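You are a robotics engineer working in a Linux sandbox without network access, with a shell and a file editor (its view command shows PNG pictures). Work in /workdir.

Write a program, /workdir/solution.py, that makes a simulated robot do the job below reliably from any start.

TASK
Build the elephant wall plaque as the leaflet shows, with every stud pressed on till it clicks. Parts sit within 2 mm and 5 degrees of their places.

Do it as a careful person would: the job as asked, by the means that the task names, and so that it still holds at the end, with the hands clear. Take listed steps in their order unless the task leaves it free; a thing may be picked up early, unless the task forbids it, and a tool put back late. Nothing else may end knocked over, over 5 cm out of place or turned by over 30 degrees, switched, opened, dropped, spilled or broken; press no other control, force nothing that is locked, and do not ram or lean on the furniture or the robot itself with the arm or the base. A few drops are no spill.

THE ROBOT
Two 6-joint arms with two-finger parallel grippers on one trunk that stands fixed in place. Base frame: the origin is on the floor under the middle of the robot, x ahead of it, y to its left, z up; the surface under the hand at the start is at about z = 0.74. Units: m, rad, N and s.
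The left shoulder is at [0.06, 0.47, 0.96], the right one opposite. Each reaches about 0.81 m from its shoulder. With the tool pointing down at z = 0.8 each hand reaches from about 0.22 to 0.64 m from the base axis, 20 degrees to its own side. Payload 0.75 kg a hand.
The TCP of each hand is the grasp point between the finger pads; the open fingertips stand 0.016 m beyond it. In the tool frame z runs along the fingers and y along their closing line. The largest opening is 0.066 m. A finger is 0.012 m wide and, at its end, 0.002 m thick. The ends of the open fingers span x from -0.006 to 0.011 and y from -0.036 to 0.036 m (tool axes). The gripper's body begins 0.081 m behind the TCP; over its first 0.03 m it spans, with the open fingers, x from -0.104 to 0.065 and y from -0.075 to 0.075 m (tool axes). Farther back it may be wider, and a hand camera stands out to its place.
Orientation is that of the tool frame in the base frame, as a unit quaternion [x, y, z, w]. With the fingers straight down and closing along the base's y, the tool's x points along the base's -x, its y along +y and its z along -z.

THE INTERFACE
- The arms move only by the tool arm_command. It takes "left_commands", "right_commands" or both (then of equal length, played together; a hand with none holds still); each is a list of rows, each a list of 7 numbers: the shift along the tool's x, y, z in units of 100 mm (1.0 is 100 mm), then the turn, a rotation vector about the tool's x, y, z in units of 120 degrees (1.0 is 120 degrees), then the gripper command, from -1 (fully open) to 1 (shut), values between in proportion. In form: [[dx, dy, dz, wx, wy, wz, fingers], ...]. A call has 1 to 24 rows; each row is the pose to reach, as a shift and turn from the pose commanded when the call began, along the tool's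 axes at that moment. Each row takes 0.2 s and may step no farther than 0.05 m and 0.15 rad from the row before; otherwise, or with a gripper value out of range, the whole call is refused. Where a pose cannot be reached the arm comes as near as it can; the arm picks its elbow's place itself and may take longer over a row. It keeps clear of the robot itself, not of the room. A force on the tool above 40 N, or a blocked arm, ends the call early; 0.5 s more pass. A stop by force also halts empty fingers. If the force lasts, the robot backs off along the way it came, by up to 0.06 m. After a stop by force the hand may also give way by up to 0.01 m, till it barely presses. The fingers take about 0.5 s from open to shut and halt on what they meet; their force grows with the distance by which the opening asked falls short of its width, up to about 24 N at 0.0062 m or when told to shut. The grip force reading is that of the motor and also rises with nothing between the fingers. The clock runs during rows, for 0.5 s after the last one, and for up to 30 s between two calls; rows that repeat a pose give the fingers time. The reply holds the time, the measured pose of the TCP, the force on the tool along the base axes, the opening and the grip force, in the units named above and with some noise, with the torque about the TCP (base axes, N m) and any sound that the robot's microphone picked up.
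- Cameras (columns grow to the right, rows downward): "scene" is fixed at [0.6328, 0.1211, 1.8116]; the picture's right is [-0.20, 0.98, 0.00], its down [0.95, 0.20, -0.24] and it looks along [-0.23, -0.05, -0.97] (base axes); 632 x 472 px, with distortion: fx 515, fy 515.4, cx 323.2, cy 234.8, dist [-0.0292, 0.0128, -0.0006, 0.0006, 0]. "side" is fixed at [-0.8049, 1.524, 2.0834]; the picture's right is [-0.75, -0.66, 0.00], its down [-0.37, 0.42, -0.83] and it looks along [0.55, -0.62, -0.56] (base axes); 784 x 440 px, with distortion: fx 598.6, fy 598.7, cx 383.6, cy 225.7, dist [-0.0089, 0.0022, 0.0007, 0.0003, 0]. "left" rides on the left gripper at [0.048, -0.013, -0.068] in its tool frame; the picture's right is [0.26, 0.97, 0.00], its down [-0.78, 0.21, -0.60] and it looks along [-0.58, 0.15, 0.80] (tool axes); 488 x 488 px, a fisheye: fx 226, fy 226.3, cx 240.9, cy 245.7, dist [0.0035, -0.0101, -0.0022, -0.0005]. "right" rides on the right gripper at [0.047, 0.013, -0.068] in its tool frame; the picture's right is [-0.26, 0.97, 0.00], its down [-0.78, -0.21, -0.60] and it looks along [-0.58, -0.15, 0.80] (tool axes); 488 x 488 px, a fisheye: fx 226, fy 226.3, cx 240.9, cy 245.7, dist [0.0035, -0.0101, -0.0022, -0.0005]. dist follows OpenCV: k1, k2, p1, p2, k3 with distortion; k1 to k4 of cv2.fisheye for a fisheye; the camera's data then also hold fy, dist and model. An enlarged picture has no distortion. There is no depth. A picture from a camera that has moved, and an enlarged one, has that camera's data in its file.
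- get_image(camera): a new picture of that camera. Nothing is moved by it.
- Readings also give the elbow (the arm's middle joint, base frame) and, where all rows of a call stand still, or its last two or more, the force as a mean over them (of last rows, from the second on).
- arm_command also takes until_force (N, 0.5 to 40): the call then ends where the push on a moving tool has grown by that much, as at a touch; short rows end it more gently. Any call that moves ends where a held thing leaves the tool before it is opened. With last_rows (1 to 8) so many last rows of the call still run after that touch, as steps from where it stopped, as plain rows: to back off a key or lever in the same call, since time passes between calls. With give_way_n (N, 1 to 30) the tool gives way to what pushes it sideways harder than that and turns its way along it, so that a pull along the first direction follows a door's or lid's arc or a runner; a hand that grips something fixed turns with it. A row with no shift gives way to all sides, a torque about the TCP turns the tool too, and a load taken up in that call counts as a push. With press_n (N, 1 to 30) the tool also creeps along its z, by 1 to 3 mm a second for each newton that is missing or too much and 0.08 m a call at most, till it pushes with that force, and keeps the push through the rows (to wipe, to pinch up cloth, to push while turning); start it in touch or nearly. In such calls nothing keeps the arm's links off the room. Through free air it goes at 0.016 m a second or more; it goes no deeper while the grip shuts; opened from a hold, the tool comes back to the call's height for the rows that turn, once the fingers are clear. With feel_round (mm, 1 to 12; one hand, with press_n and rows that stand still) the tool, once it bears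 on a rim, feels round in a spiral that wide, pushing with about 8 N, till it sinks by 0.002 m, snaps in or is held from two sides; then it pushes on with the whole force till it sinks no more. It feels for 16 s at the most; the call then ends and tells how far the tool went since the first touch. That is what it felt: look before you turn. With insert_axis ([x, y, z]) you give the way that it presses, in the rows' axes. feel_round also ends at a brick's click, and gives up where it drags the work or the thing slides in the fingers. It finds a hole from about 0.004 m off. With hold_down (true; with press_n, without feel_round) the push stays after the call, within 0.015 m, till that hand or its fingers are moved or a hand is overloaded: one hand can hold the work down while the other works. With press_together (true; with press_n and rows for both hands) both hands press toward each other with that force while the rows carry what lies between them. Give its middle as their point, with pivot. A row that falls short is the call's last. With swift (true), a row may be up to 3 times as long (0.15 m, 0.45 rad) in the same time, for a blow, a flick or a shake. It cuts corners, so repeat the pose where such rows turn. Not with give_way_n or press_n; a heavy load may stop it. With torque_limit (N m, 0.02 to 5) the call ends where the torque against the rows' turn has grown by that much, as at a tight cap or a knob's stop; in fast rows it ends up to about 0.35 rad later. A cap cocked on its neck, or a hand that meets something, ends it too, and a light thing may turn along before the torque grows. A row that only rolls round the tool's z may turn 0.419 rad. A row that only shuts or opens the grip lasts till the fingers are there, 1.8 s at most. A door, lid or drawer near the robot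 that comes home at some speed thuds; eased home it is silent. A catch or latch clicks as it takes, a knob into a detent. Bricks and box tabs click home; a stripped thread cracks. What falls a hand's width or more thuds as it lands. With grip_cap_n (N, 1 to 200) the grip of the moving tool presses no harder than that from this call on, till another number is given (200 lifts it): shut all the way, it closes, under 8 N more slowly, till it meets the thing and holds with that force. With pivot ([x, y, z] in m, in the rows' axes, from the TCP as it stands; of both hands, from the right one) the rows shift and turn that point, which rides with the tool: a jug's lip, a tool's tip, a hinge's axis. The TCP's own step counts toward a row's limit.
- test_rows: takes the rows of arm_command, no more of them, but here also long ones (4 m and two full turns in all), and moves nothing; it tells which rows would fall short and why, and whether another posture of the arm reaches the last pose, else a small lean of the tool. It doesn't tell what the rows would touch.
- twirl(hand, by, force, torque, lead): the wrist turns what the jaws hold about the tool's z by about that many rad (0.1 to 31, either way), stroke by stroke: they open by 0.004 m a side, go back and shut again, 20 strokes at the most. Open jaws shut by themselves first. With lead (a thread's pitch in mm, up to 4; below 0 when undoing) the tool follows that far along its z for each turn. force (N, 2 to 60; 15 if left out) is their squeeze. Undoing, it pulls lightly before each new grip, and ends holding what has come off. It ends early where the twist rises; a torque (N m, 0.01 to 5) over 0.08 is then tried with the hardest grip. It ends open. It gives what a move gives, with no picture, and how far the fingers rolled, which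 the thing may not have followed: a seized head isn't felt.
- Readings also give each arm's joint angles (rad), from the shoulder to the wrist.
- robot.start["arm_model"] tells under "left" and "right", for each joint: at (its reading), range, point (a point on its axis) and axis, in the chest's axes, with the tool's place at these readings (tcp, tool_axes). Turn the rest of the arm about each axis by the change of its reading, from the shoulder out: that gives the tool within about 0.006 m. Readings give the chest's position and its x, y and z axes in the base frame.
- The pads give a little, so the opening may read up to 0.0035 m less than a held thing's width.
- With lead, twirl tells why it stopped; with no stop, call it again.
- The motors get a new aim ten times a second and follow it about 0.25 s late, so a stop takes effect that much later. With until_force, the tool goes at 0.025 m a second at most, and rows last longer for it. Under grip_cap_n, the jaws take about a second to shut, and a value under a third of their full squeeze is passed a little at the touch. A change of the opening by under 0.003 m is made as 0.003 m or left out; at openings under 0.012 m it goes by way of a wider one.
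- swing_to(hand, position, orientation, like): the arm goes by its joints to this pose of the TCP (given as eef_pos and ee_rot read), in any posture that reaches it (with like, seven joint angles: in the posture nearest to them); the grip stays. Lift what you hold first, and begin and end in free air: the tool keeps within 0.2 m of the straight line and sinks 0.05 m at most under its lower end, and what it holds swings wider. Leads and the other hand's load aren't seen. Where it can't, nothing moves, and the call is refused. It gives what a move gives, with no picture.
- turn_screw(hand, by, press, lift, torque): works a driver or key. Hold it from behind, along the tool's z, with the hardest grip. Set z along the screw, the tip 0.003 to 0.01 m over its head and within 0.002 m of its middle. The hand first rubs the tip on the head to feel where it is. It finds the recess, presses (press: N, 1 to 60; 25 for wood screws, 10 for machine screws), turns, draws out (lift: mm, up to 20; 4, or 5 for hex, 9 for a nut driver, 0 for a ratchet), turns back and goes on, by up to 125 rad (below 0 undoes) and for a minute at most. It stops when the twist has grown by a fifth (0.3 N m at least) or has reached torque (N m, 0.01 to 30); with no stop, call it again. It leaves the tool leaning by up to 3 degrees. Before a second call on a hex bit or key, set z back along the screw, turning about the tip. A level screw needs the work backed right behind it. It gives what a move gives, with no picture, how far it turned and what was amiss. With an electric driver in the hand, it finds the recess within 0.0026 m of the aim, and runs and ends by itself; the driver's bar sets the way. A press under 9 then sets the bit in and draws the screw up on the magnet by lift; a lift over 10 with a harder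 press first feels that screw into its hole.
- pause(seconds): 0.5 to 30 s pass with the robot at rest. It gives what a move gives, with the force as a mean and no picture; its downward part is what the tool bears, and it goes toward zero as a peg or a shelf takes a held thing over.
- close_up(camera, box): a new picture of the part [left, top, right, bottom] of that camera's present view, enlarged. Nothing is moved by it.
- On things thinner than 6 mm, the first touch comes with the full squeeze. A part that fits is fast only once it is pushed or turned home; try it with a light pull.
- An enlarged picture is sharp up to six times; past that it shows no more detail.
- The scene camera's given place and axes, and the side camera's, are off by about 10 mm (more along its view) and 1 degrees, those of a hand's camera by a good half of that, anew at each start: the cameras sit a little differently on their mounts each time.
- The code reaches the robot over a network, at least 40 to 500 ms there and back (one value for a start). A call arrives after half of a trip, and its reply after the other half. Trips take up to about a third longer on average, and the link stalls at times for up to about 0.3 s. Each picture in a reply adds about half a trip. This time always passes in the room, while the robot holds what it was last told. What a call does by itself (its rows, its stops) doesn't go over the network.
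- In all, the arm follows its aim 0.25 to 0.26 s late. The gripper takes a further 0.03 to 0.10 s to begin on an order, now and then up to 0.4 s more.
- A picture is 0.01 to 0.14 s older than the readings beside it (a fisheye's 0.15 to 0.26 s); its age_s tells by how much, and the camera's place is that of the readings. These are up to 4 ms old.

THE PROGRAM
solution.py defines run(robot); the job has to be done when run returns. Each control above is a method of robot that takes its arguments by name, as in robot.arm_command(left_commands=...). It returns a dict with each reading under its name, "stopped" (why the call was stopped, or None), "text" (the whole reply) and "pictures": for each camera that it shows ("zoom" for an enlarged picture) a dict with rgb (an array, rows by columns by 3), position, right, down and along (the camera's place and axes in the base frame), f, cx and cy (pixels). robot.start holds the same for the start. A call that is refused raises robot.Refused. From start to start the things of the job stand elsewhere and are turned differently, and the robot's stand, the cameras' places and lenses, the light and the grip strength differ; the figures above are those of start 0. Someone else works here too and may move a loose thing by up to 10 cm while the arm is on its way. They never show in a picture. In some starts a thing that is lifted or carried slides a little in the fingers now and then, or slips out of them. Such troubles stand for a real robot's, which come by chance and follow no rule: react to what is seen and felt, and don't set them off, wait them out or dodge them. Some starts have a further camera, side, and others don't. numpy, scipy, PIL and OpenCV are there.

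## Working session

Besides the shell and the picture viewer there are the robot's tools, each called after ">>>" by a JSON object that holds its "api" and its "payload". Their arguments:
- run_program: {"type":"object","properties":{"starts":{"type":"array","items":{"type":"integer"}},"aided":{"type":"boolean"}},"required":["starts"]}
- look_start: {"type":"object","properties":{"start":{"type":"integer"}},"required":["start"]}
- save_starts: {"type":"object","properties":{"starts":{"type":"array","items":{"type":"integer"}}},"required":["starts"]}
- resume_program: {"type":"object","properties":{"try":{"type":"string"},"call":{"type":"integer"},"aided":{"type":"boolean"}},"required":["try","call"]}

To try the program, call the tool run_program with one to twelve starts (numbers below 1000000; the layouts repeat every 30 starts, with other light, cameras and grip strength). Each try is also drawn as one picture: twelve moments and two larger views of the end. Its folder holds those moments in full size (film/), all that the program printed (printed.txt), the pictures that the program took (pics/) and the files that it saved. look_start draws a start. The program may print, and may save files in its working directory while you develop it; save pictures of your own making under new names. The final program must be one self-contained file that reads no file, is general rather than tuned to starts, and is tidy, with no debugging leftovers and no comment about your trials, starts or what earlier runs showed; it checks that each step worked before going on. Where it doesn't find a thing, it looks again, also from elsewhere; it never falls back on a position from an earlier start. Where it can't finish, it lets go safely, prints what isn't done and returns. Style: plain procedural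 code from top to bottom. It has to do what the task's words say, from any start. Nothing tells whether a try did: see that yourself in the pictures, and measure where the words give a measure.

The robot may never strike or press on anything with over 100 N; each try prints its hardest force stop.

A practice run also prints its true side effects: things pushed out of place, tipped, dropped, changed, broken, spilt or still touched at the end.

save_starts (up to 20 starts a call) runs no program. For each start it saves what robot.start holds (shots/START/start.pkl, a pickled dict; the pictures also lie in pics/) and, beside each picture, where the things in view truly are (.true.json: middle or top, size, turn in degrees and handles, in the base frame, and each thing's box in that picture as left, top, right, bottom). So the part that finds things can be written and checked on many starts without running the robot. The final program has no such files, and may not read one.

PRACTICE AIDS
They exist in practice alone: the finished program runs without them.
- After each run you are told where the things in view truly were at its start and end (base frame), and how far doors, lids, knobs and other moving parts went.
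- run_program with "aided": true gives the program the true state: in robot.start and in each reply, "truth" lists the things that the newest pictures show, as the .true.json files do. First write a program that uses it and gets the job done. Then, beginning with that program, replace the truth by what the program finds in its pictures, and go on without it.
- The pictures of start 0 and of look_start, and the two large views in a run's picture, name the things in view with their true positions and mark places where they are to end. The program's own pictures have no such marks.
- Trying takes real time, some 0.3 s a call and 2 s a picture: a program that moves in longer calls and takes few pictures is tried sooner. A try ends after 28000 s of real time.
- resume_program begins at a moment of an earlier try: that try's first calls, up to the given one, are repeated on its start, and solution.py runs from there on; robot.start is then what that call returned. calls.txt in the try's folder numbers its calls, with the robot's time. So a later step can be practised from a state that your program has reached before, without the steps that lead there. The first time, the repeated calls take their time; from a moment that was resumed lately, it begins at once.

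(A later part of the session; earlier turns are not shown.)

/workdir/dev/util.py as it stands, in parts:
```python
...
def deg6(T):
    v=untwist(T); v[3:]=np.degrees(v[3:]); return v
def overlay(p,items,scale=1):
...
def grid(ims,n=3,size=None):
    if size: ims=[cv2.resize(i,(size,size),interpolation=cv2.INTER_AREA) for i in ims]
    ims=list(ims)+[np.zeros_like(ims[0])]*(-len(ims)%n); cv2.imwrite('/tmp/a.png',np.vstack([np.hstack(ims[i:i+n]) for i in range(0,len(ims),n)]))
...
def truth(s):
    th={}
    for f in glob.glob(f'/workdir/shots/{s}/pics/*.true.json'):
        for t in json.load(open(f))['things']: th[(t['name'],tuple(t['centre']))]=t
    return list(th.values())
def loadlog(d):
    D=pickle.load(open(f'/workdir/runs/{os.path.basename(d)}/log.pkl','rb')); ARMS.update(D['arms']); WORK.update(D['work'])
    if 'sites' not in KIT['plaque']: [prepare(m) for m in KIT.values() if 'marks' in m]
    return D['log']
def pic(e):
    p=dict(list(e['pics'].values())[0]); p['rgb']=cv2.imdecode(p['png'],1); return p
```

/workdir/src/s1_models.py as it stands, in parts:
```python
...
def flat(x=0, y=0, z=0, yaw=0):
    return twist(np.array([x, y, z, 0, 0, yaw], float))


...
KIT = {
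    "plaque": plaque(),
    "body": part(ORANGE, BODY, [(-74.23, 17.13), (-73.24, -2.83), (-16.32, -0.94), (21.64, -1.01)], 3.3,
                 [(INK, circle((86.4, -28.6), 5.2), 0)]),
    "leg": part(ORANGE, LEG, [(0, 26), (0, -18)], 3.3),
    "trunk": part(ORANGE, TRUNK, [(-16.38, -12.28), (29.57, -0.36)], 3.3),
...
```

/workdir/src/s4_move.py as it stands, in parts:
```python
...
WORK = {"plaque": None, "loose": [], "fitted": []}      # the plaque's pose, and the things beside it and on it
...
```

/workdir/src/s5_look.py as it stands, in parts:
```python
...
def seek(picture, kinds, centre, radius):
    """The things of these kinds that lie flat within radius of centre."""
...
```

>>> {"api": "run_program", "payload": {"starts": [0,1,2,3,4,5], "aided": true}}

```text
start 0: the program ran to its end; ended at 138 s after 52 calls; force stops 0; side effects: none; picture: runs/016_start0/film.png
truly, at the start (base frame, m): elephant plaque middle [0.438, 0.108, 0.765], turned -89.0 degrees; elephant body middle [0.272, 0.463, 0.75], turned -84.0 degrees; elephant trunk middle [0.366, 0.534, 0.75], turned -84.0 degrees; red howdah middle [0.482, -0.125, 0.75], turned -9.0 degrees; elephant head middle [0.378, 0.411, 0.75], turned -84.0 degrees; saddle cloth middle [0.604, 0.491, 0.745], turned -138.0 degrees; elephant ear middle [0.482, 0.421, 0.75], turned -84.0 degrees; elephant leg middle [0.305, -0.146, 0.75], turned -81.0 degrees; elephant leg middle [0.315, -0.201, 0.75], turned -81.0 degrees; elephant leg middle [0.324, -0.256, 0.75], turned -81.0 degrees; elephant leg middle [0.333, -0.311, 0.75], turned -81.0 degrees; mirror stud middle [0.427, -0.127, 0.75], turned -81.0 degrees; mirror stud middle [0.435, -0.17, 0.75], turned -81.0 degrees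; mirror stud middle [0.469, -0.204, 0.75], turned -9.0 degrees; mirror stud middle [0.449, -0.257, 0.75], turned -81.0 degrees; mirror stud middle [0.456, -0.298, 0.75], turned -81.0 degrees
truly, at the end (base frame, m): elephant plaque middle [0.438, 0.108, 0.765], turned -89.0 degrees; elephant body middle [0.272, 0.463, 0.75], turned -84.0 degrees; elephant trunk middle [0.366, 0.534, 0.75], turned -84.0 degrees; red howdah middle [0.482, -0.125, 0.75], turned -9.0 degrees; elephant head middle [0.378, 0.411, 0.75], turned -84.0 degrees; saddle cloth middle [0.604, 0.491, 0.745], turned -138.0 degrees; elephant ear middle [0.482, 0.421, 0.75], turned -84.0 degrees; elephant leg middle [0.305, -0.146, 0.75], turned -81.0 degrees; elephant leg middle [0.315, -0.201, 0.75], turned -81.0 degrees; elephant leg middle [0.324, -0.256, 0.75], turned -81.0 degrees; elephant leg middle [0.333, -0.311, 0.75], turned -81.0 degrees; mirror stud middle [0.427, -0.127, 0.75], turned -81.0 degrees; mirror stud middle [0.435, -0.17, 0.75], turned -81.0 degrees; mirror stud middle [0.469, -0.204, 0.75], turned -9.0 degrees; mirror stud middle [0.449, -0.257, 0.75], turned -81.0 degrees; mirror stud middle [0.456, -0.298, 0.75], turned -81.0 degrees

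start 1: the program ran to its end; ended at 122 s after 53 calls; force stops 0; side effects: none; picture: runs/016_start1/film.png
truly, at the start (base frame, m): elephant plaque middle [0.391, 0.117, 0.765], turned 102.0 degrees; elephant body middle [0.336, 0.442, 0.75], turned -89.0 degrees; elephant trunk middle [0.435, 0.506, 0.75], turned -89.0 degrees; red howdah middle [0.553, -0.132, 0.75], turned -89.0 degrees; elephant head middle [0.438, 0.382, 0.75], turned -89.0 degrees; saddle cloth middle [0.531, 0.483, 0.75], turned -112.0 degrees; elephant ear middle [0.691, 0.377, 0.745], turned -16.0 degrees; elephant leg middle [0.358, -0.119, 0.75], turned -89.0 degrees; elephant leg middle [0.345, -0.166, 0.75], turned -89.0 degrees; elephant leg middle [0.36, -0.231, 0.75], turned -89.0 degrees; elephant leg middle [0.361, -0.287, 0.75], turned -89.0 degrees; mirror stud middle [0.481, -0.118, 0.75], turned -89.0 degrees; mirror stud middle [0.482, -0.161, 0.75], turned -89.0 degrees; mirror stud middle [0.515, -0.209, 0.75], turned -80.0 degrees; mirror stud middle [0.484, -0.249, 0.75], turned -89.0 degrees; mirror stud middle [0.485, -0.291, 0.75], turned -89.0 degrees
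truly, at the end (base frame, m): elephant plaque middle [0.391, 0.117, 0.765], turned 102.0 degrees; elephant body middle [0.336, 0.442, 0.75], turned -89.0 degrees; elephant trunk middle [0.435, 0.506, 0.75], turned -89.0 degrees; red howdah middle [0.553, -0.132, 0.75], turned -89.0 degrees; elephant head middle [0.438, 0.382, 0.75], turned -89.0 degrees; saddle cloth middle [0.531, 0.483, 0.75], turned -112.0 degrees; elephant ear middle [0.691, 0.377, 0.745], turned -16.0 degrees; elephant leg middle [0.358, -0.119, 0.75], turned -89.0 degrees; elephant leg middle [0.345, -0.166, 0.75], turned -89.0 degrees; elephant leg middle [0.36, -0.231, 0.75], turned -89.0 degrees; elephant leg middle [0.361, -0.287, 0.75], turned -89.0 degrees; mirror stud middle [0.481, -0.118, 0.75], turned -89.0 degrees; mirror stud middle [0.482, -0.161, 0.75], turned -89.0 degrees; mirror stud middle [0.515, -0.209, 0.75], turned -80.0 degrees; mirror stud middle [0.484, -0.249, 0.75], turned -89.0 degrees; mirror stud middle [0.485, -0.291, 0.75], turned -89.0 degrees

start 2: the program ran to its end; ended at 125 s after 53 calls; force stops 0; side effects: none; picture: runs/016_start2/film.png
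truly, at the start (base frame, m): elephant plaque middle [0.352, 0.057, 0.765], turned -85.0 degrees; elephant body middle [0.27, 0.413, 0.75], turned -89.0 degrees; elephant trunk middle [0.369, 0.477, 0.75], turned -89.0 degrees; red howdah middle [0.492, -0.195, 0.75], turned -88.0 degrees; elephant head middle [0.371, 0.353, 0.75], turned -89.0 degrees; saddle cloth middle [0.471, 0.393, 0.75], turned 40.0 degrees; elephant ear middle [0.607, 0.314, 0.745], turned 94.0 degrees; elephant leg middle [0.296, -0.183, 0.75], turned -88.0 degrees; elephant leg middle [0.298, -0.239, 0.75], turned -88.0 degrees; elephant leg middle [0.3, -0.295, 0.75], turned -88.0 degrees; elephant leg middle [0.301, -0.351, 0.75], turned -88.0 degrees; mirror stud middle [0.374, -0.229, 0.75], turned -21.0 degrees; mirror stud middle [0.418, -0.153, 0.75], turned -169.0 degrees; mirror stud middle [0.422, -0.269, 0.75], turned -88.0 degrees; mirror stud middle [0.424, -0.313, 0.75], turned -88.0 degrees; mirror stud middle [0.425, -0.355, 0.75], turned -88.0 degrees
truly, at the end (base frame, m): elephant plaque middle [0.352, 0.057, 0.765], turned -85.0 degrees; elephant body middle [0.27, 0.413, 0.75], turned -89.0 degrees; elephant trunk middle [0.369, 0.477, 0.75], turned -89.0 degrees; red howdah middle [0.492, -0.195, 0.75], turned -88.0 degrees; elephant head middle [0.371, 0.353, 0.75], turned -89.0 degrees; saddle cloth middle [0.471, 0.393, 0.75], turned 40.0 degrees; elephant ear middle [0.607, 0.314, 0.745], turned 94.0 degrees; elephant leg middle [0.296, -0.183, 0.75], turned -88.0 degrees; elephant leg middle [0.298, -0.239, 0.75], turned -88.0 degrees; elephant leg middle [0.3, -0.295, 0.75], turned -88.0 degrees; elephant leg middle [0.301, -0.351, 0.75], turned -88.0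 degrees; mirror stud middle [0.374, -0.229, 0.75], turned -21.0 degrees; mirror stud middle [0.418, -0.153, 0.75], turned -169.0 degrees; mirror stud middle [0.422, -0.269, 0.75], turned -88.0 degrees; mirror stud middle [0.424, -0.313, 0.75], turned -88.0 degrees; mirror stud middle [0.425, -0.355, 0.75], turned -88.0 degrees

start 3: the program ran to its end; ended at 137 s after 53 calls; force stops 0; side effects: none; picture: runs/016_start3/film.png
truly, at the start (base frame, m): elephant plaque middle [0.397, 0.086, 0.765], turned -95.0 degrees; elephant body middle [0.292, 0.418, 0.75], turned -89.0 degrees; elephant trunk middle [0.391, 0.481, 0.75], turned -89.0 degrees; red howdah middle [0.493, -0.192, 0.75], turned -88.0 degrees; elephant head middle [0.393, 0.357, 0.75], turned -89.0 degrees; saddle cloth middle [0.502, 0.376, 0.75], turned -64.0 degrees; elephant ear middle [0.657, 0.392, 0.745], turned -152.0 degrees; elephant leg middle [0.298, -0.181, 0.75], turned -88.0 degrees; elephant leg middle [0.299, -0.237, 0.75], turned -88.0 degrees; elephant leg middle [0.301, -0.293, 0.75], turned -88.0 degrees; elephant leg middle [0.303, -0.349, 0.75], turned -88.0 degrees; mirror stud middle [0.421, -0.178, 0.75], turned -88.0 degrees; mirror stud middle [0.434, -0.224, 0.75], turned -61.0 degrees; mirror stud middle [0.466, -0.267, 0.75], turned -26.0 degrees; mirror stud middle [0.425, -0.31, 0.75], turned -88.0 degrees; mirror stud middle [0.427, -0.352, 0.75], turned -88.0 degrees
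truly, at the end (base frame, m): elephant plaque middle [0.397, 0.086, 0.765], turned -95.0 degrees; elephant body middle [0.292, 0.418, 0.75], turned -89.0 degrees; elephant trunk middle [0.391, 0.481, 0.75], turned -89.0 degrees; red howdah middle [0.493, -0.192, 0.75], turned -88.0 degrees; elephant head middle [0.393, 0.357, 0.75], turned -89.0 degrees; saddle cloth middle [0.502, 0.376, 0.75], turned -64.0 degrees; elephant ear middle [0.657, 0.392, 0.745], turned -152.0 degrees; elephant leg middle [0.298, -0.181, 0.75], turned -88.0 degrees; elephant leg middle [0.299, -0.237, 0.75], turned -88.0 degrees; elephant leg middle [0.301, -0.293, 0.75], turned -88.0 degrees; elephant leg middle [0.303, -0.349, 0.75], turned -88.0 degrees; mirror stud middle [0.421, -0.178, 0.75], turned -88.0 degrees; mirror stud middle [0.434, -0.224, 0.75], turned -61.0 degrees; mirror stud middle [0.466, -0.267, 0.75], turned -26.0 degrees; mirror stud middle [0.425, -0.31, 0.75], turned -88.0 degrees; mirror stud middle [0.427, -0.352, 0.75], turned -88.0 degrees

start 4: the program ran to its end; ended at 115 s after 52 calls; force stops 0; side effects: none; picture: runs/016_start4/film.png
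truly, at the start (base frame, m): elephant plaque middle [0.473, 0.103, 0.765], turned -85.0 degrees; elephant body middle [0.327, 0.444, 0.75], turned -92.0 degrees; elephant trunk middle [0.429, 0.504, 0.75], turned -92.0 degrees; red howdah middle [0.537, -0.149, 0.75], turned -94.0 degrees; elephant head middle [0.426, 0.38, 0.75], turned -92.0 degrees; saddle cloth middle [0.676, 0.385, 0.745], turned -98.0 degrees; elephant ear middle [0.534, 0.401, 0.75], turned -12.0 degrees; elephant leg middle [0.343, -0.117, 0.75], turned -94.0 degrees; elephant leg middle [0.339, -0.172, 0.75], turned -94.0 degrees; elephant leg middle [0.335, -0.228, 0.75], turned -94.0 degrees; elephant leg middle [0.33, -0.284, 0.75], turned -94.0 degrees; mirror stud middle [0.465, -0.1, 0.75], turned 165.0 degrees; mirror stud middle [0.459, -0.146, 0.75], turned -71.0 degrees; mirror stud middle [0.478, -0.224, 0.75], turned 147.0 degrees; mirror stud middle [0.456, -0.259, 0.75], turned -94.0 degrees; mirror stud middle [0.453, -0.301, 0.75], turned -94.0 degrees
truly, at the end (base frame, m): elephant plaque middle [0.473, 0.103, 0.765], turned -85.0 degrees; elephant body middle [0.327, 0.444, 0.75], turned -92.0 degrees; elephant trunk middle [0.429, 0.504, 0.75], turned -92.0 degrees; red howdah middle [0.537, -0.149, 0.75], turned -94.0 degrees; elephant head middle [0.426, 0.38, 0.75], turned -92.0 degrees; saddle cloth middle [0.676, 0.385, 0.745], turned -98.0 degrees; elephant ear middle [0.534, 0.401, 0.75], turned -12.0 degrees; elephant leg middle [0.343, -0.117, 0.75], turned -94.0 degrees; elephant leg middle [0.339, -0.172, 0.75], turned -94.0 degrees; elephant leg middle [0.335, -0.228, 0.75], turned -94.0 degrees; elephant leg middle [0.33, -0.284, 0.75], turned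 -94.0 degrees; mirror stud middle [0.465, -0.1, 0.75], turned 165.0 degrees; mirror stud middle [0.459, -0.146, 0.75], turned -71.0 degrees; mirror stud middle [0.478, -0.224, 0.75], turned 147.0 degrees; mirror stud middle [0.456, -0.259, 0.75], turned -94.0 degrees; mirror stud middle [0.453, -0.301, 0.75], turned -94.0 degrees

start 5: the program ran to its end; ended at 118 s after 53 calls; force stops 0; side effects: none; picture: runs/016_start5/film.png
truly, at the start (base frame, m): elephant plaque middle [0.47, 0.121, 0.765], turned -73.0 degrees; elephant body middle [0.372, 0.441, 0.75], turned -84.0 degrees; elephant trunk middle [0.465, 0.513, 0.75], turned -84.0 degrees; red howdah middle [0.609, -0.114, 0.75], turned -110.0 degrees; elephant head middle [0.478, 0.39, 0.75], turned -84.0 degrees; saddle cloth middle [0.746, 0.47, 0.745], turned 179.0 degrees; elephant ear middle [0.576, 0.455, 0.75], turned 115.0 degrees; elephant leg middle [0.39, -0.119, 0.75], turned 111.0 degrees; elephant leg middle [0.421, -0.184, 0.75], turned -87.0 degrees; elephant leg middle [0.424, -0.24, 0.75], turned -87.0 degrees; elephant leg middle [0.427, -0.296, 0.75], turned -87.0 degrees; mirror stud middle [0.541, -0.123, 0.75], turned -87.0 degrees; mirror stud middle [0.495, -0.165, 0.75], turned -168.0 degrees; mirror stud middle [0.546, -0.211, 0.75], turned -87.0 degrees; mirror stud middle [0.548, -0.255, 0.75], turned -87.0 degrees; mirror stud middle [0.55, -0.297, 0.75], turned -87.0 degrees
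truly, at the end (base frame, m): elephant plaque middle [0.47, 0.121, 0.765], turned -73.0 degrees; elephant body middle [0.372, 0.441, 0.75], turned -84.0 degrees; elephant trunk middle [0.465, 0.513, 0.75], turned -84.0 degrees; red howdah middle [0.609, -0.114, 0.75], turned -110.0 degrees; elephant head middle [0.478, 0.39, 0.75], turned -84.0 degrees; saddle cloth middle [0.746, 0.47, 0.745], turned 179.0 degrees; elephant ear middle [0.576, 0.455, 0.75], turned 115.0 degrees; elephant leg middle [0.39, -0.119, 0.75], turned 111.0 degrees; elephant leg middle [0.421, -0.184, 0.75], turned -87.0 degrees; elephant leg middle [0.424, -0.24, 0.75], turned -87.0 degrees; elephant leg middle [0.427, -0.296, 0.75], turned -87.0 degrees; mirror stud middle [0.541, -0.123, 0.75], turned -87.0 degrees; mirror stud middle [0.495, -0.165, 0.75], turned -168.0 degrees; mirror stud middle [0.546, -0.211, 0.75], turned -87.0 degrees; mirror stud middle [0.548, -0.255, 0.75], turned -87.0 degrees; mirror stud middle [0.55, -0.297, 0.75], turned -87.0 degrees
```

```bash
cd /workdir/dev; cat ../runs/016_start*/dbg.txt; cat > d1.py <<'E'
from util import *
for d in sys.argv[1:]:
    L=loadlog(d); s=int(d.split('start')[1]); ims=[]; tr=truth(s)
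    pl=[t for t in tr if 'plaque' in t['name']][0]; Wt=flat(*(np.array(pl['centre'][:2])*1000),753,np.radians(pl['yaw'])); B=Wt@inv(WORK['plaque'])
    print(d,'plaque err',deg6(inv(Wt)@WORK['plaque']))
    for e in L:
        if e['pics'] and list(e['pics'].values())[0].get('survey'):
            p=pic(e); t=time.time(); F=seek(p,[k for k in KIT if k!='plaque'],p['pose'][:3,3],300)
            out=[]
            for f in F:
                T=B@f['T']; c=[norm(np.array(t['centre'][:2])*1000-T[:2,3]) for t in tr if t['name'].endswith(f['kind'])]
                out.append('%s %.2f/%.2f z%d%s'%(f['kind'][:3],f['share'],f['score'],T[2,3]-700,' e%d'%min(c) if c else ''))
            print(' %.1fs'%(time.time()-t),'; '.join(out)); ims.append(overlay(p,[(KIT[f['kind']],dict(f,outline=1)) for f in F]))
grid(ims)
E
python d1.py 016_start5 016_start0
```

```text
[4] seek plaque [927, 787]
[22] calibrate left [867, 802, 731, 672, 706, 700, 755, 751] [0.7 0.4 0.5 0.7 0.6 0.9 0.6 0.2] [-0.5  0.2  0.1 -0.3 -2.4 -1. ] [-6.1  1.9 -1.6] [-8.8 -7.3 -2.5]
[46] calibrate right [687, 819, 816, 721, 773, 731, 758, 551] [0.4 0.7 0.8 0.8 0.4 0.6 0.5 0.9] [-0.2  0.3 -0.1  1.4  1.1 -2.6] [ 0.7  4.8 -0.6] [-8.9  8.9 -1.7]
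[4] seek plaque [892, 753]
[22] calibrate left [873, 810, 848, 854, 709, 749, 769, 867] [0.8 0.2 0.6 0.6 0.4 0.5 0.2 0.7] [ 1.3  0.4  0.1 -3.7 -1.9 -2. ] [ 4.  -4.3  2.3] [-4.9 19.4  9.4]
[47] calibrate right [699, 737, 810, 429, 783, 677, 746, 634] [0.5 0.6 0.4 7.2 0.8 1.  0.5 0.6] [-0.2 -0.   0.2  2.5  1.2  1.3] [-0.3  1.2 11.8] [-14.    3.4  10.2]
[4] seek plaque [671, 694]
[22] calibrate left [777, 772, 781, 831, 659, 743, 805, 859] [0.7 0.4 0.7 0.7 0.5 0.8 0.5 0.7] [ 1.5  0.1 -0.2 -3.9  0.2  0.5] [-0.3  3.8  6.4] [  4.8 -11.7   9.5]
[47] calibrate right [782, 836, 801, 364, 746, 838, 761, 764] [ 0.6  0.3  0.9 34.3  1.4  0.7  0.9  0.9] [ 0.7 -0.5  0.6  0.2 -0.4 -2.5] [ 2.2 -3.7  0.9] [ 7.1 -6.3  9.7]
[4] seek plaque [715, 773]
[22] calibrate left [874, 757, 758, 691, 740, 741, 771, 788] [0.5 0.5 0.6 0.6 0.5 0.7 0.5 0.4] [ 0.3 -0.6  0.3 -3.   0.8 -3.8] [ 1.8 -0.8 -3.2] [18.8  1.5 -1.7]
[47] calibrate right [730, 812, 834, 739, 761, 807, 772, 769] [0.6 0.5 0.4 0.6 0.6 0.7 0.5 0.4] [ 0.2  0.3  0.3 -0.5 -1.9  6.2] [ 4.6 -4.6  5.6] [13.7 -0.2  3.7]
[4] seek plaque [736, 874]
[22] calibrate left [806, 754, 748, 695, 702, 734, 768, 775] [0.6 0.3 1.3 0.6 0.4 0.8 0.5 0.6] [ 0.1 -0.6  0.2 -2.4 -0.8 -2.6] [ 0.3  0.8 -0.3] [-1.1 -9.8 -6.7]
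[46] calibrate right [677, 793, 861, 369, 877, 728, 782, 489] [ 0.9  0.5  1.  39.   0.4  1.   0.7  0.5] [-0.6  0.1  0.   4.3  0.8  1.4] [-5.5 -1.7 -0.9] [1.8 7.7 0.2]
[4] seek plaque [643, 782]
[22] calibrate left [828, 726, 764, 696, 736, 722, 761, 822] [0.4 0.3 0.6 0.5 0.4 0.7 0.3 0.5] [-0.9 -0.1  0.   2.8  1.2 -1. ] [  0.6   0.8 -12.4] [  4.8  10.7 -10.8]
[47] calibrate right [684, 786, 848, 579, 811, 703, 812, 513] [1.2 0.4 0.3 0.3 0.8 0.7 0.5 0.5] [-0.6  0.2 -0.1 -0.6  1.4 -1.9] [ 0.4 -0.6  3.2] [-1.2  6.  -9.9]
016_start5 plaque err [  5.45   7.12 -11.72   0.     0.    -0.49]
 3.2s ear 1.00/0.67 z53 e1; hea 0.99/0.57 z52 e0; bod 0.73/0.48 z55 e1; yel 0.67/0.32 z53
 3.4s ear 1.00/0.66 z52 e2; tru 0.99/0.60 z53 e1; hea 1.00/0.56 z49 e2; bod 0.91/0.58 z55 e2
 3.3s tru 0.94/0.55 z51 e1; hea 0.77/0.59 z53 e1; bod 0.77/0.37 z54 e1; bla 0.65/0.39 z55
 3.3s how 0.95/0.80 z50 e4; leg 0.89/0.73 z52 e2; leg 0.88/0.68 z55 e1; yel 1.00/0.67 z52; yel 0.94/0.66 z52; mir 0.62/0.39 z54 e2; bla 0.92/0.34 z54
 3.3s leg 0.89/0.74 z51 e2; leg 0.88/0.64 z51 e4; leg 0.89/0.60 z52 e1; leg 0.88/0.54 z51 e0; yel 0.89/0.61 z51; bla 1.00/0.81 z53; bla 0.92/0.36 z55; bla 0.90/0.37 z54
 3.4s leg 0.87/0.64 z52 e1; leg 0.87/0.62 z51 e0; leg 0.87/0.58 z51 e0; leg 0.85/0.61 z53 e5; bla 1.00/0.37 z55; bla 0.60/0.42 z55
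016_start0 plaque err [-11.61   2.36  -3.62   0.     0.     0.81]
 3.0s ear 1.00/0.80 z55 e1; hea 0.98/0.70 z54 e1
 3.3s ear 1.00/0.76 z53 e0; tru 0.97/0.76 z55 e2; hea 1.00/0.65 z53 e1; bod 0.90/0.80 z54 e1; clo 0.95/0.44 z51 e3
 3.2s ear 1.00/0.77 z52 e2; hea 0.90/0.64 z50 e3; tru 0.83/0.61 z54 e2; clo 0.60/0.30 z53 e336
 3.1s how 0.99/0.73 z48 e3; leg 0.88/0.73 z54 e2; leg 0.75/0.68 z53 e2; yel 1.00/0.66 z52; yel 1.00/0.58 z54; yel 0.86/0.71 z52
 3.3s how 0.97/0.76 z48 e5; leg 0.88/0.72 z52 e2; leg 0.87/0.72 z50 e1; leg 0.86/0.73 z54 e3; yel 1.00/0.63 z52; yel 1.00/0.59 z52; bla 1.00/0.70 z52; bla 0.60/0.49 z55
 3.2s leg 0.80/0.65 z51 e1; how 0.71/0.75 z53 e2; bla 1.00/0.68 z53
```

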